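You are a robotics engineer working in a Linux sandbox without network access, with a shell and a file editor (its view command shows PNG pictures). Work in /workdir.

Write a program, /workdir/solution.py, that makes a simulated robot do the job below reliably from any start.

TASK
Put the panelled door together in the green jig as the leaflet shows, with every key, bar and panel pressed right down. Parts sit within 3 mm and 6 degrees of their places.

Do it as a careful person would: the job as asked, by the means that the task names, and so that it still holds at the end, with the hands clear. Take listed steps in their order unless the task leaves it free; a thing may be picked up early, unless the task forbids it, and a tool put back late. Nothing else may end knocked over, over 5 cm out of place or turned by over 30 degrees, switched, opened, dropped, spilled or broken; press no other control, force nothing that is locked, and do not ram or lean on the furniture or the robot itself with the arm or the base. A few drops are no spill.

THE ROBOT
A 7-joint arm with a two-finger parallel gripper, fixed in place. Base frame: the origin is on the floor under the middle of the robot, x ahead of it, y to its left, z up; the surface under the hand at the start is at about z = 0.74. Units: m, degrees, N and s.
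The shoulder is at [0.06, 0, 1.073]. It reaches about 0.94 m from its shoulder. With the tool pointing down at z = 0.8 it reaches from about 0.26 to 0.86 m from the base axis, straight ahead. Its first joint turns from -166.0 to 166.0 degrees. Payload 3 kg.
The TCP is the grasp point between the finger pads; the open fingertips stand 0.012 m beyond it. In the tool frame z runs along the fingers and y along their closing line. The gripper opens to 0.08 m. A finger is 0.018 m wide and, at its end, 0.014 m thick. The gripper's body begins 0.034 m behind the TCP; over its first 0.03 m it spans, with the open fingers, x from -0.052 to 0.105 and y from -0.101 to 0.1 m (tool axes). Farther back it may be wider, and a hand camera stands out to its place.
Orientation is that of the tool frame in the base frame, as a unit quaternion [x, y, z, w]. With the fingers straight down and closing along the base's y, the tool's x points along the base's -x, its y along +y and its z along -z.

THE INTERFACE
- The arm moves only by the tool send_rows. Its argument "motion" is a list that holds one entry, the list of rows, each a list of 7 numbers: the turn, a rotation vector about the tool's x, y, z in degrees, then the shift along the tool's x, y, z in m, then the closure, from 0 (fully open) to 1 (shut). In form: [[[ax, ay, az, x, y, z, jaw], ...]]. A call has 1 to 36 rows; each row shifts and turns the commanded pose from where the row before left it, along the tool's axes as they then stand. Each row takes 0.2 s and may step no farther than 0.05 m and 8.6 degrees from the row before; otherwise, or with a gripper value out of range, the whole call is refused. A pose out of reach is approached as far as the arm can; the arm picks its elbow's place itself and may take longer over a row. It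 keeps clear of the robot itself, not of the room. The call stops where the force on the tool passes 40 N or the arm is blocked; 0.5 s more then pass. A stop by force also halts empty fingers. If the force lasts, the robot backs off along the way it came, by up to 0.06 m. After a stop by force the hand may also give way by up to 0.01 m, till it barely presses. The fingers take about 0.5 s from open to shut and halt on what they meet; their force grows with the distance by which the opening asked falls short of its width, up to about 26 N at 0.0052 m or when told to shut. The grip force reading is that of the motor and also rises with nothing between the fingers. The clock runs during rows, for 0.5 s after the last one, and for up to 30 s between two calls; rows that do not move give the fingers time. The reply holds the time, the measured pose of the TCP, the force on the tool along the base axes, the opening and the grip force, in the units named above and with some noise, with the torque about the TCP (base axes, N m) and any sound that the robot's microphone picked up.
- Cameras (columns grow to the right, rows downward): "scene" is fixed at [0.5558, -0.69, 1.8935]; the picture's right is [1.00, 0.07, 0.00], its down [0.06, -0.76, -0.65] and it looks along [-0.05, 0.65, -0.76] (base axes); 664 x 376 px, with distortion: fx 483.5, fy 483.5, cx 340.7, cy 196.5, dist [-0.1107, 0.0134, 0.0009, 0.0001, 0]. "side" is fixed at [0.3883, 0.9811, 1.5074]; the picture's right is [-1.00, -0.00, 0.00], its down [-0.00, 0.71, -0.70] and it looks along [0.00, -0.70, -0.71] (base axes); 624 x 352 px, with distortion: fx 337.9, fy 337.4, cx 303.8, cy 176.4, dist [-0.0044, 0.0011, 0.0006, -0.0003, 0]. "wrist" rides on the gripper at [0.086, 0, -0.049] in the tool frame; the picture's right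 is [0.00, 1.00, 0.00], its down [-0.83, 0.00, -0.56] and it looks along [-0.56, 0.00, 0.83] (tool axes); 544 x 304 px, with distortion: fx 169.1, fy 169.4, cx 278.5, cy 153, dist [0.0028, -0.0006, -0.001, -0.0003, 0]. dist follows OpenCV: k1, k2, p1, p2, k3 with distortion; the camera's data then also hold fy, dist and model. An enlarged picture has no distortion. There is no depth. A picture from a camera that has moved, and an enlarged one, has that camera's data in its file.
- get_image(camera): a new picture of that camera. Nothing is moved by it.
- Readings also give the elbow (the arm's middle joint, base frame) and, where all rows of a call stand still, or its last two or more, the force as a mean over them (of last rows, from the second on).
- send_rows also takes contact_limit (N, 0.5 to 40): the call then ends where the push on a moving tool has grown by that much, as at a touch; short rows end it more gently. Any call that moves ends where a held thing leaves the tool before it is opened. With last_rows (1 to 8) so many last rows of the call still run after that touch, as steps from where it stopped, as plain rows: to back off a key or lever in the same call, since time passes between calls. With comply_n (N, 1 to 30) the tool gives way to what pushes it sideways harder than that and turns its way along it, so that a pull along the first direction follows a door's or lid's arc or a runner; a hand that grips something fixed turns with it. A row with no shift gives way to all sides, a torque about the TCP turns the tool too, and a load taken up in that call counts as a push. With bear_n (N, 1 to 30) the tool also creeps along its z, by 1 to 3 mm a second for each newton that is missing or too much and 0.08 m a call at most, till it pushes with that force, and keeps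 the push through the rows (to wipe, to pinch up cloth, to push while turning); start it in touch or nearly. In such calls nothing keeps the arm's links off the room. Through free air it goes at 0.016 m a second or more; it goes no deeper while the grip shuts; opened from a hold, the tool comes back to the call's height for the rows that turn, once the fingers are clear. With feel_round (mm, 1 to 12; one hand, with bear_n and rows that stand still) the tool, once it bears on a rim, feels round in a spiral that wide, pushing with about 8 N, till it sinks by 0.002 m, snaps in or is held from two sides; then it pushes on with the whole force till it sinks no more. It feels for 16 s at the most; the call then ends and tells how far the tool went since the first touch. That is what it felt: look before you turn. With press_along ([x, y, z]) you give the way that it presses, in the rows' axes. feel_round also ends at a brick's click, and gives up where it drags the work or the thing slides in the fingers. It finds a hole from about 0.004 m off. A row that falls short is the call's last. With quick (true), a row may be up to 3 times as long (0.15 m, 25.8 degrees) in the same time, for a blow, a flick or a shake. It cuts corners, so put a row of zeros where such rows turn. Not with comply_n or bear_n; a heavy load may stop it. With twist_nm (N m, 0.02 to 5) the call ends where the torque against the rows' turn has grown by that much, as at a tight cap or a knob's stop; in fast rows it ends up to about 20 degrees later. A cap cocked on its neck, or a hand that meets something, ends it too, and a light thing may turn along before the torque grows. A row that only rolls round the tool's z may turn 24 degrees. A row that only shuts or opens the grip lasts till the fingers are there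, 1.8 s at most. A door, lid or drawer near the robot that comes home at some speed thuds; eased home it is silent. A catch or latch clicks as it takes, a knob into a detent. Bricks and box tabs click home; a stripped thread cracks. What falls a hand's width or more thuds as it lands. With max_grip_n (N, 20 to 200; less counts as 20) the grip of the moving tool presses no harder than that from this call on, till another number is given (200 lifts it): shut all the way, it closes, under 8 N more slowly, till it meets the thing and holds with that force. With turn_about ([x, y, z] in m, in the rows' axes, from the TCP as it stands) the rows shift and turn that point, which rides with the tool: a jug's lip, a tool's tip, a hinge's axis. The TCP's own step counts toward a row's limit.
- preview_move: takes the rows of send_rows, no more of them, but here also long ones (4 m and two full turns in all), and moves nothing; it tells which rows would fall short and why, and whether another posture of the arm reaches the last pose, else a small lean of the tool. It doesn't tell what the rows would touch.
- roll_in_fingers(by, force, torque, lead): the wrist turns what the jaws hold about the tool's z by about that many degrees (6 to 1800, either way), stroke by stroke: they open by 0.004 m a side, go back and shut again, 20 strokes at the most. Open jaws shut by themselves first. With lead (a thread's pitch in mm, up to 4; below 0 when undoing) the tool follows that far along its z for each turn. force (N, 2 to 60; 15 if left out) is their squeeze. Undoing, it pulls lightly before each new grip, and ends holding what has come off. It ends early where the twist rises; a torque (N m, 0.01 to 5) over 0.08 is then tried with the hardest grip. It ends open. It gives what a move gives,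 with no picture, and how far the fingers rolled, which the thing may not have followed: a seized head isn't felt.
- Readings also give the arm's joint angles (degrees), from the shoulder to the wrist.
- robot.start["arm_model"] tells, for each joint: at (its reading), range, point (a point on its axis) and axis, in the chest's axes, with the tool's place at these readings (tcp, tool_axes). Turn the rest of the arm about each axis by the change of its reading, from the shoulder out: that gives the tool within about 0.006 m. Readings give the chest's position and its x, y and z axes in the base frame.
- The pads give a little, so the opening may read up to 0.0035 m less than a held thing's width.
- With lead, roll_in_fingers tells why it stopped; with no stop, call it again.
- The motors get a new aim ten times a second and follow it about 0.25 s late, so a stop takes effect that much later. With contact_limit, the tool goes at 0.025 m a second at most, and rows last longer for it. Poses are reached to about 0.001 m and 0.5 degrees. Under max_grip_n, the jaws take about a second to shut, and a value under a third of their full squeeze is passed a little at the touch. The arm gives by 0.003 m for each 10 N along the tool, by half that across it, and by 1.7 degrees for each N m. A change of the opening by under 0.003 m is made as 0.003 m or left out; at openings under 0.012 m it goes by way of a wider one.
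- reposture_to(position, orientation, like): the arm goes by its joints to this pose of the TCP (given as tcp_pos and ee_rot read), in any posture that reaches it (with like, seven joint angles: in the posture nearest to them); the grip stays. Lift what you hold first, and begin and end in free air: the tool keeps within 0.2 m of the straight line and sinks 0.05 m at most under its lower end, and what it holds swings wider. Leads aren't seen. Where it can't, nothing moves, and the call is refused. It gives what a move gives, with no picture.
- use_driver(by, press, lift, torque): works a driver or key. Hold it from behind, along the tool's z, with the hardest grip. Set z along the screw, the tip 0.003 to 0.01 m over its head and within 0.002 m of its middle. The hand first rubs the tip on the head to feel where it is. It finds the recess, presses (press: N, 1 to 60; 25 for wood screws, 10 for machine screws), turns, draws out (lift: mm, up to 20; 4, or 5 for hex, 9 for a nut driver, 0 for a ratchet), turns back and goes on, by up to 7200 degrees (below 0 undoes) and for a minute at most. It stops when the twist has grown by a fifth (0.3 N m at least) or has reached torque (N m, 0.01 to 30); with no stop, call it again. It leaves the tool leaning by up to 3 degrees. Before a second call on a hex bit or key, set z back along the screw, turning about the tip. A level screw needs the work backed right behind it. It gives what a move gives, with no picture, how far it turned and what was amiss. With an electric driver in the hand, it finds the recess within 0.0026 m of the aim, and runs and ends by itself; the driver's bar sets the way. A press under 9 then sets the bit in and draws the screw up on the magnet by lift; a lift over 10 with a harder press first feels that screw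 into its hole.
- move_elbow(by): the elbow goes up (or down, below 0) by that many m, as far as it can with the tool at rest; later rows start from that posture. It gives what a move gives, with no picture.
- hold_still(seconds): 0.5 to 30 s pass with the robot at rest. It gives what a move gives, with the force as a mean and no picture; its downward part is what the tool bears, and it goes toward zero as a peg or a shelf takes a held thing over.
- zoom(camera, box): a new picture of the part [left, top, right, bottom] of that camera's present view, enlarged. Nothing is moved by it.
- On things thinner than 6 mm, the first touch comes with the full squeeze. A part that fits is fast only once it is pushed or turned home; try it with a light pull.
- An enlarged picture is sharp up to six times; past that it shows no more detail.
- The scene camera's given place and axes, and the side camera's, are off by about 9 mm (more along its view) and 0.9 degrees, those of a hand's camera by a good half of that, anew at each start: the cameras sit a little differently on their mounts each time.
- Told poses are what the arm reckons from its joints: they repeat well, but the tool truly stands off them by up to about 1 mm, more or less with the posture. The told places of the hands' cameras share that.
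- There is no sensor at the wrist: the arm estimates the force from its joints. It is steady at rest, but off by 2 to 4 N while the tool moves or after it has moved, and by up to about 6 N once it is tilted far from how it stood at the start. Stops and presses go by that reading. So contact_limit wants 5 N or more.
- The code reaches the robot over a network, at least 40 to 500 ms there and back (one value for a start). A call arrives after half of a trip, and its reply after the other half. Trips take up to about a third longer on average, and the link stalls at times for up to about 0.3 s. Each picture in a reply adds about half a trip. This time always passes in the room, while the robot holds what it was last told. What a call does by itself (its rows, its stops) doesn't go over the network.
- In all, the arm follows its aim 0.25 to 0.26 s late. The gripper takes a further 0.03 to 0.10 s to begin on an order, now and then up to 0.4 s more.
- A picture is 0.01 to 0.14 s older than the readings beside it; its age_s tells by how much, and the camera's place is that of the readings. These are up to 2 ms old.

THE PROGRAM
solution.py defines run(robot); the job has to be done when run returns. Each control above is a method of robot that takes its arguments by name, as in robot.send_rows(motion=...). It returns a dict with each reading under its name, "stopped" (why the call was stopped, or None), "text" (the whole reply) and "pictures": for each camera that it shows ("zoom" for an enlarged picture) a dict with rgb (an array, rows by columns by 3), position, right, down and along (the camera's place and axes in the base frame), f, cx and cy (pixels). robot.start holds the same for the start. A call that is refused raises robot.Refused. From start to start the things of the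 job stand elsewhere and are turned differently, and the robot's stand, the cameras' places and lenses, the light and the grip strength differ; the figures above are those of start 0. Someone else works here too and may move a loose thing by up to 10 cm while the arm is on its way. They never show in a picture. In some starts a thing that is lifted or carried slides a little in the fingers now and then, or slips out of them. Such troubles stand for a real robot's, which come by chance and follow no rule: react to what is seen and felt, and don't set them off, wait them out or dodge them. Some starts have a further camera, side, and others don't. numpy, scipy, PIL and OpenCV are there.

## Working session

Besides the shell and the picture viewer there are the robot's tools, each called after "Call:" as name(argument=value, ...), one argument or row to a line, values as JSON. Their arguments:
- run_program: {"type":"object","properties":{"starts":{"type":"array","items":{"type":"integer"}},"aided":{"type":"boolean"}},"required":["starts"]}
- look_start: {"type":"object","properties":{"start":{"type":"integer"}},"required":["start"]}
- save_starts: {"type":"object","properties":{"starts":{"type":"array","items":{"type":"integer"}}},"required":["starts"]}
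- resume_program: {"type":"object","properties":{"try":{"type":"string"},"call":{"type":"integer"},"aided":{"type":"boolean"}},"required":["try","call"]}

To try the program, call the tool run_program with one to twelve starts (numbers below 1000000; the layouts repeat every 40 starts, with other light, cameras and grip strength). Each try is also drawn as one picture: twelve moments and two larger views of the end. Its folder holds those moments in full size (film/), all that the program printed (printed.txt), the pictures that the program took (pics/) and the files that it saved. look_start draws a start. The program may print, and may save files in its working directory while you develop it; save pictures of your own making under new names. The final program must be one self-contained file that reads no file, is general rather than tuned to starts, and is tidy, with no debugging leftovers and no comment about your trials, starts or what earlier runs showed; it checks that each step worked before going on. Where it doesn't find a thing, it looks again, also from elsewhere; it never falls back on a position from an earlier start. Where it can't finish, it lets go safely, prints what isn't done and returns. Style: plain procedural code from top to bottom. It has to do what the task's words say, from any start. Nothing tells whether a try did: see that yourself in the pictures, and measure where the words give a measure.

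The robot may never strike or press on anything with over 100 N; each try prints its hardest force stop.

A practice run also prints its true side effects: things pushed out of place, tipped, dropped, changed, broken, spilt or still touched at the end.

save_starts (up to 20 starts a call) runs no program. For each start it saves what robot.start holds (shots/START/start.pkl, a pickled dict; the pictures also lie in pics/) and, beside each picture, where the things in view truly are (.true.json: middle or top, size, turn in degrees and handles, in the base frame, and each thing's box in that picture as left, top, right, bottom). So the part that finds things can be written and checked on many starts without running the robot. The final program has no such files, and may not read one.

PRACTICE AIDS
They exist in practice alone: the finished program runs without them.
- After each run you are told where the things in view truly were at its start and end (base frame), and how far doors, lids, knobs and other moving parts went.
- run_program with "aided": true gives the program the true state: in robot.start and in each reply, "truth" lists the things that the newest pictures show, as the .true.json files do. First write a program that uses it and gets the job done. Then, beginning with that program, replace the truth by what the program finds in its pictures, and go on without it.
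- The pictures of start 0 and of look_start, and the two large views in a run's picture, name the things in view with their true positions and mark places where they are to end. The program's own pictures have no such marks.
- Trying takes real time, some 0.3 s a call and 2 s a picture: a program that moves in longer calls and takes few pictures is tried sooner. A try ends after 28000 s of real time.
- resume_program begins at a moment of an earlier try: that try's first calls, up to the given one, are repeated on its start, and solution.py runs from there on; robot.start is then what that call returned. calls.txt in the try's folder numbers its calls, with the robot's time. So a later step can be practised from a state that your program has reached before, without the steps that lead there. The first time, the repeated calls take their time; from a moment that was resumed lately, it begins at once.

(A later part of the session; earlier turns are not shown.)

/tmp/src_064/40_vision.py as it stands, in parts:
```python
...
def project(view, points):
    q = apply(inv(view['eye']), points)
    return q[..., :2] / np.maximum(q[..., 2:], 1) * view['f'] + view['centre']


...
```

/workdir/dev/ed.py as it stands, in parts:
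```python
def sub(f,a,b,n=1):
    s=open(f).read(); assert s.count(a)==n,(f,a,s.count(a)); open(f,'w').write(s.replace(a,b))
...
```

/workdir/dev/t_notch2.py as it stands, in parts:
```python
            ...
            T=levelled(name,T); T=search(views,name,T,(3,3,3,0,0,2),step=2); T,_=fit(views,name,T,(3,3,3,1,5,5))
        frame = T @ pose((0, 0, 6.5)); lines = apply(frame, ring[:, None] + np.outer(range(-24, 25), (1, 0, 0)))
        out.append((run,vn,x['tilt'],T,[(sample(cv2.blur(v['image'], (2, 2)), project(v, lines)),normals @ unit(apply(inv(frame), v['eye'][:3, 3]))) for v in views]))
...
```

```bash
cd /workdir && ls && ls src && grep -n "notch_found" -A32 src/60_find.py | head -90 && cat src/00_head.py && cat build.sh
```

```text
build.sh
dev
pics
resume.sh
resume2.sh
runs
shots
solution.py
src
start0
00_head.py
10_geom.py
20_models.py
30_arm.py
40_vision.py
45_travel.py
50_jig.py
60_find.py
65_plan.py
70_handle.py
90_run.py
174:def notch_found(views, T):
175-    """A cross bar's pose, rolled by quarter turns till its notch lies where the views show a gap in its faces."""
176-    normals = np.repeat([(0, 0, 1), (0, 1, 0), (0, 0, -1), (0, -1, 0)], 4, 0)
177-    ring = normals * (0, 5.8, 6.5) + np.cross(normals, (1, 0, 0)) * np.tile((-4, -2, 2, 4), 4)[:, None]
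178-    frame, gaps = T @ pose((0, 0, 6.5)), np.zeros(len(ring))
179-    lines = apply(frame, ring[:, None] + np.outer(range(-16, 17), (1, 0, 0)))
180-    for view in views:
181-        colours = np.log(sample(cv2.blur(view['image'], (2, 2)), project(view, lines)) + 8)
182-        plain = np.linspace(colours[:, :5].mean(1), colours[:, -5:].mean(1), colours.shape[1], axis=1)
183-        uneven = np.sort(np.linalg.norm(colours - plain, axis=2))[:, -3]
184-        facing = normals @ unit(apply(inv(frame), view['eye'][:3, 3]))
185-        gaps += np.maximum(facing - 0.25, 0) * np.clip(uneven / 0.13 - 1, -1, 1)
186-    roll = min((0, 90, 180, 270), key=lambda roll: gaps @ np.sign(apply(turn((-roll, 0, 0)), ring)[:, 2]))
187-    return about_centre('cross bar', T, (roll, 0, 0))
188-
189-
190-def best_pose(views, name, guess, others):
191-    """The pose near a guess that explains the views best, however the part lies, and how well it does."""
192-    size = world['models'][name]['high'][0]
193-    spread = np.array([14, 14, 16, 0, 0, np.clip(400 / size, 4, 15)])
194-    leaning = (*spread[:3] / 2, 30, np.clip(1200 / size, 10, 30), spread[5])
195-
196-    def laid(T, degrees, aside=0.0, yaw=0.0):
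197-        level = pose(centre_of(name, T), yaw_of(T) + yaw) @ pose((0, aside, 0) - centre_of(name, np.eye(4)))
198-        return about_centre(name, level, degrees)
199-
200-    def refined(T, spread, step):
201-        frame = pose(centre_of(name, T), yaw_of(T))
202-        T = search(views, name, T, spread, others, frame, step)
203-        T = search(views, name, T, np.minimum(spread, (2, 2, 2, 5, 60 / size, 60 / size)), others, frame, step / 2)
204-        T, agreed = fit(views, name, T, (3, 3, 3, 5, 5, 5), others)
205-        for _ in range(2 * (name == 'cross bar')):
206:            T, agreed = fit(views, name, notch_found(views, T), (3, 3, 3, 5, 5, 5), others)
207-        return T, agreed * (corners_of(name, T)[:, 2].min() > TABLE_HEIGHT - 3.5 and not overlaps(name, T, placed_parts()))
208-
209-    def rounds():
210-        rolls = [(roll, 0, 0) for roll in KIT[name].get('rolls', ())]
211-        yield [refined(guess, spread, 6)]
212-        yield [refined(laid(guess, roll), spread, 6) for roll in rolls]
213-        for lie in ((0, 0, 0), (90, 0, 0), (0, 90, 0)) * (name == 'key'):
214-            yield [refined(laid(guess, lie, yaw=yaw), spread, 6) for yaw in range(0, 180, 30)]
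215-        for T in [guess] * (name != 'key') + [T for T, _ in fits[:4]]:
216-            yield [refined(T, leaning, 6)]
217-        # A bar's shadow can draw a wide search off, so narrow ones follow on either side.
218-        T, agreed = fits[0]
219-        for aside in (0, 7, -7, 14, -14) if agreed > 0.3 else ():
220-            yield [refined(laid(T, roll, aside), (6, 4, 8, 0, 0, 2), 3) for roll in rolls]
221-
222-    fits = []
223-    for found in rounds():
224-        fits = sorted(fits + found, key=lambda f: -f[1])
225-        if fits[0][1] > 0.66:
226-            break
227-    return fits[0]
228-
229-
230-def close_views(name, T, turns):
231-    """Views of a part from near by, from headings that are turned so far off the arm's own."""
232-    centre = centre_of(name, T)
233-    away = 130 + 0.7 * world['models'][name]['high'][0]
234-    views = []
235-    for turned in turns:
236-        headings = bearing_of(centre) + turned * np.array([1, 4, 2.5, 0])
237-        views.append(view_of(centre, box_of(name, T, 24), itertools.product((away, away + 40), headings, (25, 12, 35, 45, 55))))
238-    return [view for view in views if view]
"""Puts the panelled door together in the green jig.

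Lengths are in mm and angles in degrees. Poses are 4 x 4 matrices in the base frame.
A part's frame lies in the middle of its underside, x along its length.
The jig's frame lies in the middle of its green face, x along it and y away from the robot.
"""
import itertools

import cv2
import numpy as np
from scipy.optimize import least_squares, linprog
from scipy.spatial import cKDTree
from scipy.spatial.transform import Rotation

TABLE_HEIGHT, MAT_HEIGHT, JIG_HEIGHT = 740, 748, 754   # first guesses; the pictures refine them
CLEAR_HEIGHT, STACK_HEIGHT = 792, 812                  # over all that lies on the table, and over a part fallen on the door
TABLE_REACH = (625, 450)                               # how far beside and behind the jig the hand may go

# What the program knows of each kind of part:
#   symmetry  the turn after which it looks the same
#   tint      weights on log red, green and blue that bring out its wood
#   face      the height of its widest face
#   glimpse   the least agreement of edges and contrast of colour in a wide view
#   sure      the least agreement of edges in close views
#   rolls     the angles about its length at which a fallen bar is looked for
#   grips     x, y and heading of the hand on it
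#   tips      how high over its underside the fingertips go
#   width     its width between the fingers
#   entry     how far it sinks into its seat
#   short     how far short of that it is let go
#   push      how hard it is then pressed down, in N; a panel's narrow ledges bear only a light press
MAPLE, OAK, WALNUT, REDDISH = (1, 0, 0), (0.3, 1, -1), (4, -5.5, 1.5), (3, -3, 0)
MEMBER = dict(count=2, symmetry=360, tint=MAPLE, face=18, glimpse=(0.45, 0.2), sure=0.55, tips=7, width=36, short=-1, push=22)
BAR = dict(symmetry=180, tint=MAPLE, glimpse=(0.25, 0.25), sure=0.5, width=12, entry=13, short=9, push=22)
PANEL = dict(symmetry=90, face=4, glimpse=(0.45, 0.4), sure=0.45, grips=[(0, 0, 0), (0, 0, 90)], tips=12.5, width=34,
             entry=13, short=4, push=8)
KIT = {'stile': dict(MEMBER, entry=9.5, grips=[(x, -2, 0) for x in (0, 14, -14, 60, -60)]),
       'rail': dict(MEMBER, entry=18, grips=[(x, -2, 0) for x in (15, -15, 35, -35)]),
       'key': dict(count=4, symmetry=180, tint=REDDISH, face=14, glimpse=(0, 0.4), sure=0.5, grips=[(0, 0, 90)], tips=14.5,
                   width=24, entry=13, short=-1, push=22),
       'middle bar': dict(BAR, count=1, face=17, tips=7, rolls=(0, 107, -107, 180),
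                          grips=[(x, 0, 0) for x in (0, 15, -15, 60, -60)]),
       'cross bar': dict(BAR, count=2, face=12, tips=2.5, rolls=(0, 30, 60, 90), grips=[(x, 0, 0) for x in (19, -19, 40, -40)]),
       'oak panel': dict(PANEL, count=2, tint=OAK),
       'walnut panel': dict(PANEL, count=4, tint=WALNUT)}

# The leaflet's steps: each part with its place and heading in the jig.
STEPS = ([('stile', (0, 84, 0), 180), ('stile', (0, -84, 0), 0), ('rail', (121, 0, 0), 90), ('rail', (-121, 0, 0), -90)]
         + [('key', (122 * x, 85 * y, 5), -45 * x * y) for y in (1, -1) for x in (1, -1)]
         + [('middle bar', (0, 0, 0), 0), ('cross bar', (-37, 0, 5), 90), ('cross bar', (37, 0, 5), 90)]
         + [('oak panel', (0, y, 5), 0) for y in (37, -37)]
         + [('walnut panel', (x, y, 5), 0) for x in (-74, 74) for y in (37, -37)])

arm = {}     # the robot and its latest readings
world = {}   # what is known of the jig and the parts
#!/bin/bash
cd /workdir
if [ "$1" = final ]; then cat src/*.py | grep -v '#dev$' > solution.py; else cat src/*.py $1 dev/tail_dbg.py > solution.py; fi
python -c "import ast;ast.parse(open('solution.py').read())"; wc -l solution.py
```

```bash
cd /workdir && cat src/90_run.py && cat dev/t_notch3.py | head -80
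```

```text
# ---------------------------------------------------------------- the job

def fetch_and_fit(step):
    """One round of work on a step: moves a part into its seat, or nearer to that; tells whether it is in."""
    dbg_snap()  #dev
    name, seat = STEPS[step][0], pose(*STEPS[step][1:])
    found = locate(name)
    if found is None:
        return False
    (T, views), others = found, placed_parts() + world['loose']
    S = min((seat @ pose(yaw=yaw) for yaw in range(0, 360, KIT[name]['symmetry'])),
            key=lambda S: np.abs(box_of(name, T) - box_of(name, world['jig'] @ S)).max())
    if not (entered(name, T, world['jig'] @ S) and press(name, S)):
        path = plan_rolling(name, T, others)
        if path:
            roll(path)
            world['loose'].insert(0, (name, T))
            return False
        fitting = plan_fitting(name, T, seat, others)
        plan = fitting or plan_tipping(name, T, others) or plan_shifting(name, T, seat, others)
        dbg('plan', 'fit' if fitting else 'shift' if plan else None, plan and untwist(plan[0]), plan and plan[1:3])  #dev
        if plan is None:
            way = plan_sliding(name, T, seat, others)
            if way is not None and slide(name, T, way):
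                world['loose'].insert(0, (name, pose(way) @ T))
            else:
                world['absent'].append((name, T))
            world['wary'] = 0
            return False
        grip, width, play, S = plan
        if not pick_up(name, T, views, grip, width, play, others):
            survey(name, T[:3, 3])
            return False
        if not fitting:
            put_down(S)
        if not (fitting and put_in(name, S) and press(name, S)):
            blocked = fitting and arm['load']
            if arm['load']:
                put_aside(others)
            world['loose'].insert(0, (name, settled(name, levelled(name, arm['left']))))
            if blocked:
                # A fallen part may lie across the seat.
                survey(name, (world['jig'] @ S)[:3, 3])
            return False
    world['placed'][step] = (name, S)
    press_again(check_door())
    return True


def press_again(steps):
    """Presses the parts of these steps once more; one that isn't down counts as loose again."""
    for step in sorted(steps):
        name, seat = world['placed'][step]
        if not press(name, seat) and not press(name, seat):
            world['loose'].insert(0, (name, world['jig'] @ seat))
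            del world['placed'][step]


def steps_left():
    return [step for step in range(len(STEPS)) if step not in world['placed']]


def assemble():
    """Goes through the leaflet's steps till all parts are in and down, or till one has had too many rounds."""
    rounds = np.zeros(len(STEPS))
    while steps_left() and rounds.max() < 14:
        step = steps_left()[0]
        if not rounds[step]: dbg('=====', step, STEPS[step][0])  #dev
        rounds[step] += 1
        if fetch_and_fit(step) and not steps_left():
            dbg('=====', 17, 'final')  #dev
            press_again(world['placed'])
            press_again(check_door())


def run(robot):
    wake(robot)
    world.update(models=kit_models(), clear=CLEAR_HEIGHT, wary=0, misses=0,
                 placed={}, loose=[], absent=[], spots=[], touches=[], unreached=[])
    if not find_jig():
        print('Not done: the jig was not found, so no part is in it.')
        return
    try:
        assemble()
    except robot.Refused as refusal:
        print('The robot refused a call:', refusal)
        if arm['load']:
            put_aside(placed_parts() + world['loose'])
    if steps_left():
        print('Not done:', ', '.join(STEPS[step][0] for step in steps_left()))
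    move(raised(arm['aim'], 80))
exec(open('/workdir/dev/lib.py').read())
from scipy.ndimage import gaussian_filter1d as g1
C=pickle.load(open('/tmp/notch.pkl','rb'))
normals = np.repeat([(0, 0, 1), (0, 1, 0), (0, 0, -1), (0, -1, 0)], 4, 0)
ring = normals * (0, 5.8, 6.5) + np.cross(normals, (1, 0, 0)) * np.tile((-4, -2, 2, 4), 4)[:, None]
def old(raw,off):
    c=np.log(raw[:,8:-8]+off); p=np.linspace(c[:, :5].mean(1), c[:, -5:].mean(1), c.shape[1], axis=1)
    return np.sort(np.linalg.norm(c-p,axis=2))[:,-3]
def step(raw,off,w):
    c=np.log(raw[:,12:-12]+off); return np.linalg.norm(c[:,w:]-c[:,:-w],axis=2).max(1)
def curv(raw,off,s):
    c=np.log(raw+off); return np.sort(np.linalg.norm(c-g1(c,s,axis=1),axis=2)[:,12:-12])[:,-3]
def test(f,thr):
    bad=[]; ms=[]
    for run,vn,tilt,T,V in C:
        gaps=sum(np.maximum(fa-0.25,0)*np.clip(f(raw)/thr-1,-1,1) for raw,fa in V)
        sc=np.array([gaps @ np.sign(apply(turn((-r,0,0)),ring)[:,2]) for r in (0,90,180,270)])
        ok=np.array([abs(lean_of(about_centre('cross bar',T,(r,0,0)))-tilt)<45 for r in (0,90,180,270)])
        m=sc[~ok].min()-sc[ok].min(); ms.append(m)
        if m<=0: bad.append('%s:%d(%d)'%(run[:3]+run[9:],vn,tilt))
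    return len(bad),np.percentile(ms,(2,5,15)).round(1),' '.join(bad[:7])
for off in (8,30):
    for thr in (0.1,0.13): print('old',off,thr,*test(lambda r:old(r,off),thr))
    for thr in (0.06,0.09,0.12): print('step',off,thr,*test(lambda r:step(r,off,2),thr))
    for thr in (0.03,0.045,0.06): print('curv',off,thr,*test(lambda r:curv(r,off,3),thr))
```

```bash
cd /workdir && export OMP_NUM_THREADS=1 && cp -r src /tmp/src_064b && python - <<'E'
exec(open('dev/ed.py').read())
f='src/60_find.py'
sub(f,"np.outer(range(-16, 17), (1, 0, 0))","np.outer(range(-24, 25), (1, 0, 0))")
sub(f,"""project(view, lines)) + 8)
        plain = np.linspace(colours[:, :5].mean(1), colours[:, -5:].mean(1), colours.shape[1], axis=1)
        uneven = np.sort(np.linalg.norm(colours - plain, axis=2))[:, -3]
""","""project(view, lines)) + 30)
        uneven = np.sort(np.linalg.norm(colours - gaussian_filter1d(colours, 3, axis=1), axis=2)[:, 12:-12])[:, -3]
""")
sub(f,"uneven / 0.13 - 1","uneven / 0.06 - 1")
sub('src/00_head.py',"from scipy.optimize","from scipy.ndimage import gaussian_filter1d\nfrom scipy.optimize")
sub('src/90_run.py',"rounds.max() < 14","rounds.max() < 24")
E
grep -n "def plan_sliding" -A40 src/65_plan.py; cat dev/t_bar2.py | head -40
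```

```text
153:def plan_sliding(name, T, seat, others):
154-    """A short way along the table that takes a hemmed-in part to where it can be gripped, or None."""
155-    points = apply(T, world['models'][name]['points'])
156-
157-    def gap(way):
158-        return min(distance(model, apply(inv(S), points + way)).min() for model, S in bodies_of(others))
159-
160-    for length in (14, 28, 45, 70):
161-        ways = [apply(pose(yaw=yaw_of(T) + angle), (length, 0, 0)) for angle in range(0, 360, 30)]
162-        for way in sorted(ways, key=gap, reverse=True):
163-            if (min(gap(share * way) for share in np.linspace(0.1, 1, 6)) > min(gap(0) - 0.5, 3)
164-                    and handy(name, pose(way - 6 * unit(way)) @ T, seat, others)):
165-                return way
166-    return None
exec(open('/workdir/dev/lib.py').read())
import re
def cases():
    for run in sys.argv[1:]:
        D=load(run); txt=open(f'/workdir/runs/{run}/dbg.txt').read(); zooms=[o for k,a,o in D['log'] if k=='zoom']; last=None; count=0
        for m in re.finditer(r'^(\d+)\|v(\d+) examine (\w+ bar) .*\] (\S+) (\S+) moved',txt,re.M):
            vn,name,agreed=int(m.group(2)),m.group(3),float(m.group(5))
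            n=max(int(x) for x in re.findall(r'-- call (\d+)',txt[:m.start()])); world.update(D['snaps'][n][0])
            T0=[p for k,p in D['draws'] if k==vn][-1][0][1]
            t=zooms[vn]['truth']; t=t['things'] if isinstance(t,dict) else t
            t=[x for x in t if NAME.get(x['name'])==name]
            if not t: continue
            x=min(t,key=lambda x:np.linalg.norm(np.array(x['centre'])*1000-centre_of(name,T0))); c=np.array(x['centre'])*1000
            if np.linalg.norm(c-centre_of(name,T0))>25 or agreed>0.66: continue
            if np.abs(apply(inv(world['jig']),c)[:2]).max()<40 and c[2]<768: continue
            count+=1
            if count>4: break
            views=[D['views'][k] for k in (vn-1,vn) if any(a==k and len(p)==1 and np.allclose(p[0][1],T0) for a,p in D['draws'])]
            yield run,vn,name,views,T0,agreed,c,x['tilt']
for run,vn,name,views,T0,agreed,c,tilt in cases():
    t=time.time(); T,a=best_pose(views,name,T0,bodies_of(placed_parts()))
    print(run[:12],vn,name[:5],'was %.2f err %.0f | now %.2f err %.1f lean %.0f/%d  %.0fs'%(agreed,np.linalg.norm(c-centre_of(name,T0)),a,np.linalg.norm(c-centre_of(name,T)),lean_of(T),tilt,time.time()-t),flush=True)
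```

```bash
cd /workdir && export OMP_NUM_THREADS=1 && sed -i 's/for length in (14, 28, 45, 70):/for length in (14, 28, 45, 70, 100):/' src/65_plan.py && ./build.sh && ls runs | tail -14 && timeout 500 python dev/t_bar2.py $(ls runs | grep '^064' | head -12) 2>&1 | tail -40
```

```text
1775 solution.py
063_start132
063_start150
064_start128
064_start147
064_start153
064_start156
064_start159
064_start160
064_start164
064_start165
064_start169
064_start170
064_start174
064_start8
064_start128 100 middl was 0.60 err 5 | now 0.62 err 4.3 lean 4/3  7s
064_start159 91 middl was 0.44 err 16 | now 0.79 err 1.5 lean 110/108  4s
064_start159 93 middl was 0.32 err 14 | now 0.75 err 1.6 lean 110/108  4s
064_start159 96 middl was 0.43 err 16 | now 0.85 err 1.4 lean 109/108  3s
064_start159 98 middl was 0.41 err 11 | now 0.84 err 1.4 lean 109/108  3s
064_start160 96 middl was 0.43 err 19 | now 0.67 err 3.4 lean 106/90  4s
064_start160 120 cross was 0.57 err 1 | now 0.84 err 0.5 lean 90/90  0s
064_start160 126 cross was 0.55 err 1 | now 0.88 err 0.6 lean 89/90  0s
064_start160 133 cross was 0.51 err 1 | now 0.82 err 0.6 lean 89/90  0s
064_start165 90 cross was 0.39 err 1 | now 0.83 err 1.1 lean 6/0  0s
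064_start165 92 cross was 0.49 err 3 | now 0.72 err 2.0 lean 22/0  0s
064_start165 118 cross was 0.47 err 3 | now 0.86 err 1.2 lean 6/0  2s
064_start165 120 cross was 0.42 err 2 | now 0.77 err 1.1 lean 2/0  0s
064_start169 94 middl was 0.23 err 15 | now 0.64 err 1.2 lean 6/5  6s
064_start174 127 cross was 0.33 err 14 | now 0.77 err 1.5 lean 135/139  1s
064_start8 121 middl was 0.45 err 11 | now 0.71 err 1.1 lean 5/2  0s
```

```bash
cd /workdir && ./build.sh final && awk 'length>130' solution.py | wc -l && grep -n "dbg\|#dev\|truth\|open(" solution.py; python -m pyflakes solution.py 2>&1 | head; sed -n 50,480p solution.py
```

```text
1684 solution.py
0
python3.13: No module named pyflakes
         + [('key', (122 * x, 85 * y, 5), -45 * x * y) for y in (1, -1) for x in (1, -1)]
         + [('middle bar', (0, 0, 0), 0), ('cross bar', (-37, 0, 5), 90), ('cross bar', (37, 0, 5), 90)]
         + [('oak panel', (0, y, 5), 0) for y in (37, -37)]
         + [('walnut panel', (x, y, 5), 0) for x in (-74, 74) for y in (37, -37)])

arm = {}     # the robot and its latest readings
world = {}   # what is known of the jig and the parts


# ---------------------------------------------------------------- poses (4 x 4, lengths in mm)

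def pose(at=(0, 0, 0), yaw=0.0):
    T = turn((0, 0, yaw))
    T[:3, 3] = at
    return T


def turn(degrees):
    T = np.eye(4)
    T[:3, :3] = Rotation.from_rotvec(degrees, degrees=True).as_matrix()
    return T


def inv(T):
    return np.linalg.inv(T)


def apply(T, points):
    return np.asarray(points, float) @ T[:3, :3].T + T[:3, 3]


def twist(v):
    """The pose of a shift (mm) and a rotation vector (degrees)."""
    return pose(v[:3]) @ turn(v[3:])


def untwist(T):
    return np.r_[T[:3, 3], Rotation.from_matrix(T[:3, :3]).as_rotvec(degrees=True)]


def yaw_of(T):
    return np.degrees(np.arctan2(T[1, 0], T[0, 0]))


def lean_of(T):
    return np.degrees(np.arccos(np.clip(T[2, 2], -1, 1)))


def unit(v):
    return v / (np.linalg.norm(v, axis=-1, keepdims=True) + 1e-12)


# ---------------------------------------------------------------- solids made of convex pieces

def plane(normal, point):
    n = unit(np.array(normal, float))
    return np.r_[n, -n @ point]


def prism(outline, z0, z1, bevel=0.0, rise=None, foot=0.0):
    """Planes round a convex, anticlockwise outline; the top rim may be bevelled and the foot chamfered."""
    rise = bevel if rise is None else rise
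    planes = [plane((0, 0, -1), (0, 0, z0)), plane((0, 0, 1), (0, 0, z1))]
    for a, b in zip(outline, outline[1:] + outline[:1]):
        n = unit(np.array([b[1] - a[1], a[0] - b[0]], float))
        planes.append(plane((*n, 0), (*a, 0)))
        if bevel:
            planes.append(plane((*(n * rise), bevel), (*a, z1 - rise)))
        if foot:
            planes.append(plane((*n, -1), (*a, z0 + foot)))
    return np.array(planes)


def block(x0, x1, y0, y1, z0, z1, bevel=0.0, rise=None, foot=0.0):
    (x0, x1), (y0, y1) = sorted((x0, x1)), sorted((y0, y1))
    return prism([(x0, y0), (x1, y0), (x1, y1), (x0, y1)], z0, z1, bevel, rise, foot)


def piece_edges(planes):
    """Ends of the edges of a convex piece."""
    i, j = np.triu_indices(len(planes), 1)
    along = np.cross(planes[i, :3], planes[j, :3])
    crossing = np.linalg.norm(along, axis=1) > 1e-3
    i, j, along = i[crossing], j[crossing], unit(along[crossing])
    foot = np.linalg.solve(np.stack([planes[i, :3], planes[j, :3], along], 1),
                           np.stack([-planes[i, 3], -planes[j, 3], 0 * i], 1)[..., None])[..., 0]
    lo, hi = clip_lines(foot @ planes[:, :3].T + planes[:, 3] - 1e-6, along @ planes[:, :3].T)
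    real = hi - lo > 0.05
    return (foot + lo[:, None] * along)[real], (foot + hi[:, None] * along)[real]


def clip_lines(offset, slope):
    """The stretch of each line on which offset + t * slope < 0 for all planes (last axis)."""
    slope = np.where(np.abs(slope) < 1e-9, 1e-12, slope)
    t = -offset / slope
    return np.where(slope < 0, t, -1e6).max(-1), np.where(slope > 0, t, 1e6).min(-1)


def cut(pieces, hole):
    """The convex pieces that are left when a convex hole is taken out."""
    left = []
    for piece in pieces:
        if not has_volume(np.vstack([piece, hole])):
            left.append(piece)
            continue
        for k in range(len(hole)):
            rest = np.vstack([piece, hole[:k], -hole[k:k + 1]])
            if has_volume(rest):
                left.append(rest)
    return left


def has_volume(planes):
    return len(piece_edges(planes + (0, 0, 0, 0.02))[0]) >= 6


def distance(model, points):
    """About how far points lie outside a model; below zero within it."""
    planes = model['planes']
    heights = points.reshape(-1, 3) @ planes[..., :3].reshape(-1, 3).T + planes[..., 3].ravel()
    return heights.reshape(*points.shape[:-1], *planes.shape[:2]).max(-1).min(-1)


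def inside(model, points, margin=0.0):
    return distance(model, points) < margin


def solid(pieces, spacing=2.0):
    """A model: planes and corners of its pieces, and points with directions along its true edges."""
    corners = [np.unique(np.vstack(piece_edges(p)).round(3), axis=0) for p in pieces]
    pieces = [np.unique(p[(np.abs(c @ p[:, :3].T + p[:, 3]) < 0.01).sum(0) >= 3].round(9), axis=0)
              for p, c in zip(pieces, corners)]
    most = max(len(p) for p in pieces)
    model = {'planes': np.array([np.vstack([p] + [p[:1]] * (most - len(p))) for p in pieces]),
             'corners': corners, 'spacing': spacing}
    ring = np.radians(np.arange(2.1, 360, 10))[:, None]
    points, ways = [], []
    for piece in pieces:
        for a, b in zip(*piece_edges(piece)):
            count = int(round(np.linalg.norm(b - a) / spacing))
            along = unit(b - a)
            u = unit(np.cross(along, (0.3, 0.5, 0.8)))
            spots = a + (b - a) * (np.arange(count)[:, None] + 0.5) / max(count, 1)
            filled = inside(model, spots[:, None] + 0.1 * (np.cos(ring) * u + np.sin(ring) * np.cross(along, u))).sum(1)
            for spot in spots[(filled != len(ring) // 2) & (filled != len(ring))]:
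                points.append(spot)
                ways.append(along)
    points, ways = np.array(points), np.array(ways)
    twins = [j for i, j in cKDTree(points).query_pairs(0.3 * spacing)
             if np.linalg.norm(np.cross(points[j] - points[i], ways[i])) < 0.05 and abs(ways[i] @ ways[j]) > 0.999]
    model['points'], model['ways'] = np.delete(points, twins, 0), np.delete(ways, twins, 0)
    model['low'], model['high'] = np.vstack(corners).min(0), np.vstack(corners).max(0)
    ticks = [np.arange(a + 2, b, max(5, spacing)) for a, b in zip(model['low'], model['high'])]
    lattice = np.stack(np.meshgrid(*ticks), -1).reshape(-1, 3)
    model['core'] = lattice[inside(model, lattice)]
    return model


def hidden(points, eye, bodies):
    """Which points the bodies, pairs of model and pose, hide from the eye."""
    result = np.zeros(len(points), bool)
    for model, T in bodies:
        start, end = apply(inv(T), points), apply(inv(T), eye)
        way = unit(end - start)
        lo, hi = clip_lines(np.hstack([model['low'] - start, start - model['high']]), np.hstack([-way, way]))
        near = np.flatnonzero(~result & (hi > np.maximum(lo, 0)))
        normals = model['planes'][..., :3]
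        lo, hi = clip_lines(np.einsum('nc,kmc->nkm', start[near], normals) + model['planes'][..., 3] + 0.01,
                            np.einsum('nc,kmc->nkm', way[near], normals))
        result[near] = (hi > np.maximum(lo, 0) + 0.02).any(1)
    return result


# ---------------------------------------------------------------- the kit

def frame_member(length, notches):
    """A mitred stile or rail. Its outer edge is at -y; the ledge and the notches are at +y."""
    h = length / 2
    pieces = [prism([(-h, -20), (h, -20), (h - 40, 20), (40 - h, 20)], 0, 5, foot=0.8),
              prism([(-h, -20), (h, -20), (h - 36, 16), (36 - h, 16)], 5, 18)]
    for x in notches:
        pieces = cut(pieces, block(x - 6.5, x + 6.5, 8.5, 30, 5, 30))
    for s in (1, -1):
        mouth = pose((s * (h - 19), -1, 0), -90 - 45 * s)
        outline = apply(mouth, [(-2, -4, 0), (12.5, -7.6, 0), (12.5, 7.6, 0), (-2, 4, 0)])
        pieces = cut(pieces, prism([tuple(p[:2]) for p in outline], 5, 30))
    return pieces


def kit_models():
    jig = [block(-160, 160, -123, 123, -12, 0)]
    for sx, sy in itertools.product((1, -1), repeat=2):
        jig += [block(sx * 96, sx * 157.4, sy * 104.4, sy * 120.4, 0, 9.1, 1.5),
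                block(sx * 141.4, sx * 157.4, sy * 59, sy * 120.4, 0, 9.1, 1.5),
                block(sx * 70.6, sx * 100.6, sy * 33.5, sy * 63.5, 0, 4.2, 1.3)]
    middle = [block(-112, 112, -5.9, 5.9, 5, 18), block(-100.4, 100.4, -9.9, 9.9, 0, 5, foot=0.8)]
    for x in (-37, 37):
        middle = cut(middle, block(x - 6.5, x + 6.5, -9, 9, 11.3, 30))
    key = [prism([(0, -4 * s), (12 * s, -7 * s), (12 * s, 7 * s), (0, 4 * s)], 0, 25, 1.0, foot=1.0)[:-2] for s in (1, -1)]
    panel = [block(-30.6, 30.6, -30.6, 30.6, 0, 8, 13.6, 3, 1.0), block(-17, 17, -17, 17, 8, 20, 1.5)]
    finger = [block(-9.5, 9.5, -0.5, 14, -10, 12), block(-11, 11, 1, 28, -45, -10)]
    return {'jig': solid(jig, 3.0),
            'leaflet': solid([block(-211, 211, 0, 300, -4.1, 0)], 6.0),
            'finger': solid(finger),
            'hand': solid([block(-52, 105, -101, 101, -64, -34), block(-60, 105, -101, 101, -200, -64)], 15.0),
            'stile': solid(frame_member(282, (-37, 37))),
            'rail': solid(frame_member(208, (0,))),
            'key': solid(key, 1.0),
            'middle bar': solid(middle),
            'cross bar': solid(cut([block(-75.2, 75.2, -5.8, 5.8, 0, 13.1, foot=0.7)], block(-6.5, 6.5, -9, 9, -5, 6.6))),
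            'oak panel': solid(panel),
            'walnut panel': solid(panel)}


# ---------------------------------------------------------------- the arm

def note(reply):
    """Keeps the readings of a reply."""
    T = np.eye(4)
    T[:3, :3] = Rotation.from_quat(reply['ee_rot']).as_matrix()
    T[:3, 3] = np.array(reply['tcp_pos']) * 1000
    arm.update(tool=T, joints=np.array(reply['joint angles']), opening=reply['opening'] * 1000, stopped=reply['stopped'])
    if arm['load'] and arm['opening'] < arm['width'] - 5:
        unload()


def unload():
    """Notes where the held part has left the fingers."""
    arm['left'], arm['load'] = arm['tool'] @ arm['load'][1], None


def hand(at, yaw, tilt=0.0):
    """The tool pointing down, with its camera looking along yaw; a tilt makes it look more steeply."""
    return pose(at, yaw) @ turn((0, 180 + tilt, 0))


def forward(joints):
    """The tool's pose and its Jacobian (per radian) at these joint angles."""
    model = arm['model']
    turns = Rotation.from_rotvec(model['axis'] * (joints - model['at'])[:, None], degrees=True).as_matrix()
    R, t, axes, points = np.eye(3), model['chest'], [], []
    for Q, axis, point in zip(turns, model['axis'], model['point']):
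        axes.append(R @ axis)
        points.append(R @ point + t)
        R, t = R @ Q, t + R @ (point - Q @ point)
    T = np.eye(4)
    T[:3, :3], T[:3, 3] = R @ model['tool_axes'], R @ model['tcp'] + t
    return T, np.hstack([np.cross(axes, T[:3, 3] - points), axes]).T


def solve_joints(T, joints, fixed):
    """Joint angles near these, with one of them kept fixed, that give a tool pose; None if there are none."""
    free, scale = np.arange(7) != fixed, np.array([1, 1, 1, 300, 300, 300])
    for _ in range(25):
        now, jacobian = forward(joints)
        error = scale * np.r_[T[:3, 3] - now[:3, 3], Rotation.from_matrix(T[:3, :3] @ now[:3, :3].T).as_rotvec()]
        if np.linalg.norm(error) < 0.3:
            return joints
        J = jacobian[:, free] * scale[:, None]
        step = np.degrees(np.linalg.solve(J.T @ J + 30 * np.eye(6), J.T @ error))
        joints[free] += step * min(1, 25 / np.abs(step).max())
    return None


def posture(T):
    """Joint angles that reach a tool pose, or None. The elbow is upright; only for near poses may the forearm roll."""
    bearing, (low, high) = bearing_of(T[:3, 3]), arm['model']['range'].T
    roll = bearing - np.degrees(np.arctan2(-T[0, 1], T[1, 1]))
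    seeds = [((0, 15, 0, 115, 0, 55, 0), 2)]
    if np.linalg.norm(T[:2, 3] - 200 * T[:2, 2] - arm['model']['shoulder']) < 350:
        seeds += [((-0.15 * a, 20, 0.25 * a, 155, a, -14, -0.9 * a), 4) for a in (145, -145, 155, -155, 125, -125)]
    for seed, fixed in seeds:
        joints = np.array(seed, float)
        joints[0] += bearing
        joints[6] = (joints[6] + roll + 225) % 360 - 225
        joints = solve_joints(T, joints, fixed)
        if joints is not None and (joints > low + 4).all() and (joints < high - 4).all() and joints[3] > 33:
            return joints
    return None


def easy_reach(T):
    """Whether the arm reaches a tool pose with its elbow upright."""
    joints = posture(T)
    return joints is not None and abs(joints[2]) < 1


def bearing_of(point):
    """The heading from the shoulder to a point."""
    return np.degrees(np.arctan2(*(point[:2] - arm['model']['shoulder'])[::-1]))


def rows_between(start, end, step):
    """Rows that take the tool along a straight line."""
    move = untwist(inv(start) @ end)
    count = int(max(1, np.ceil(np.linalg.norm(move[:3]) / step), np.ceil(np.linalg.norm(move[3:]) / 6)))
    return [[*(move[3:] / count), *(turn(-move[3:] * k / count)[:3, :3] @ move[:3] / count / 1000), arm['jaw']]
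            for k in range(count)]


def send(rows, **options):
    for first in range(0, len(rows), 36):
        motion = [[[float(v) for v in row] for row in rows[first:first + 36]]]
        note(arm['robot'].send_rows(motion=motion, **options))
        if arm['stopped']:
            break


def still(count):
    return [[0, 0, 0, 0, 0, 0, arm['jaw']]] * count


def move(T, step=25.0, rest=0):
    """Takes the tool straight to a pose and rests for some rows; tells whether it got there."""
    send(rows_between(arm['aim'], T, step) + still(rest))
    arrived = not arm['stopped'] and np.linalg.norm(arm['tool'][:3, 3] - T[:3, 3]) < 3
    arm['aim'] = T if arrived else arm['tool']
    return arrived


def closure(opening):
    return max(0.0, 1 - opening / 80)


def jaws(opening):
    arm['jaw'] = closure(opening)
    send(still(1))


def swing(T, joints, splits=2):
    """Takes the arm by its joints to a pose, in shorter swings if need be; tells whether it got there."""
    try:
        note(arm['robot'].reposture_to(position=(T[:3, 3] / 1000).tolist(), like=joints.tolist(),
                                       orientation=Rotation.from_matrix(T[:3, :3]).as_quat().tolist()))
    except arm['robot'].Refused:
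        halfway = (arm['joints'] + joints) / 2
        return splits > 0 and swing(forward(halfway)[0], halfway, splits - 1) and swing(T, joints, splits - 1)
    arrived = not arm['stopped'] and np.linalg.norm(arm['tool'][:3, 3] - T[:3, 3]) < 3
    arm['aim'] = T if arrived else arm['tool']
    return arrived


def wake(robot):
    start = robot.start
    model = start['arm_model']
    arm.update(robot=robot, jaw=0.0, load=None, width=0.0, offset=np.zeros(3), model={
        'at': np.array(model['at']), 'range': np.array(model['range']), 'axis': unit(np.array(model['axis'])),
        'point': np.array(model['point']) * 1000, 'tcp': np.array(model['tcp']) * 1000,
        'tool_axes': np.array(model['tool_axes']).T, 'chest': np.array(start['chest position']) * 1000})
    arm['model']['shoulder'] = (arm['model']['chest'] + arm['model']['point'][0])[:2]
    note(start)
    arm['aim'] = arm['tool']
    arm['mount'] = arm['told mount'] = inv(arm['tool']) @ told_pose(start['pictures']['wrist'])


# ---------------------------------------------------------------- pictures

def told_pose(shot):
    T = pose(np.array(shot['position']) * 1000)
    T[:3, :3] = Rotation.from_matrix(np.array([shot['right'], shot['down'], shot['along']]).T).as_matrix()
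    return T


def take(camera, points=None, most=4.0):
    """A new view, enlarged round the points (wrist camera only) by no more than most."""
    whole = arm['robot'].start['pictures'][camera]
    size = np.array(whole['rgb'].shape[1::-1])
    middle, span = size / 2, size
    if points is not None:
        lens = {'eye': arm['tool'] @ arm['mount'], 'f': whole['f'], 'centre': (whole['cx'], whole['cy'])}
        pixels = np.clip(project(lens, points), 0, size)
        span = size * np.clip(((np.ptp(pixels, axis=0) + 12) / size).max(), 1 / most, 1)
        middle = np.clip((pixels.min(0) + pixels.max(0)) / 2, span / 2, size - span / 2)
    box = np.r_[middle - span / 2, middle + span / 2].round().astype(int).tolist()
    shot = arm['robot'].zoom(camera=camera, box=box)['pictures']['zoom']
    view = {'image': shot['rgb'].astype(np.float32), 'f': shot['f'], 'centre': np.array([shot['cx'], shot['cy']]) - 0.5,
            'told': told_pose(shot), 'eye': told_pose(shot), 'fingers': []}
    if camera == 'wrist':
        view.update(reading=arm['tool'], opening=arm['opening'])
        mount_view(view)
    return view


def mount_view(view):
    """Works out where the tool, the camera and the fingers truly were."""
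    view['tool'] = pose(-arm['offset']) @ view['told'] @ inv(arm['told mount'])
    view['eye'] = view['tool'] @ arm['mount']
    view['fingers'] = fingers_at(view['tool'], view['opening'])


def fingers_at(tool, opening):
    return [(world['models']['finger'], tool @ pose(yaw=a) @ pose((0, opening / 2, 0))) for a in (0, 180)]


def bodies_of(parts):
    return [(world['models'][name], T) for name, T in parts]


def centre_of(name, T):
    model = world['models'][name]
    return apply(T, (model['low'] + model['high']) / 2)


def project(view, points):
    q = apply(inv(view['eye']), points)
    return q[..., :2] / np.maximum(q[..., 2:], 1) * view['f'] + view['centre']


def in_picture(view, pixels, margin=0):
    return ((pixels > margin) & (pixels < np.array(view['image'].shape[1::-1]) - 1 - margin)).all(-1)


def sample(image, pixels, how=cv2.INTER_LINEAR):
    """The image's values at a two-dimensional array of pixels."""
    pixels = np.clip(pixels, -9, 9999).astype(np.float32)
    return cv2.remap(image, pixels[..., 0], pixels[..., 1], how, borderMode=cv2.BORDER_REPLICATE)


def grid(frame, half, step, z=0.0):
    """Points of a square grid in a frame's plane, rows along its y."""
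    x, y = np.meshgrid(*2 * [np.arange(-half, half + step / 2, step)])
    return apply(frame, np.stack([x, y, 0 * x + z], -1))


# ---------------------------------------------------------------- fitting models to edges

def edges_of(view, model, T, others):
    """The edge points of a body that a view shows: their numbers, pixels and normals in the picture."""
    points = apply(T, model['points'])
    pixels = project(view, points)
    shown = np.flatnonzero(in_picture(view, pixels, 3))
```

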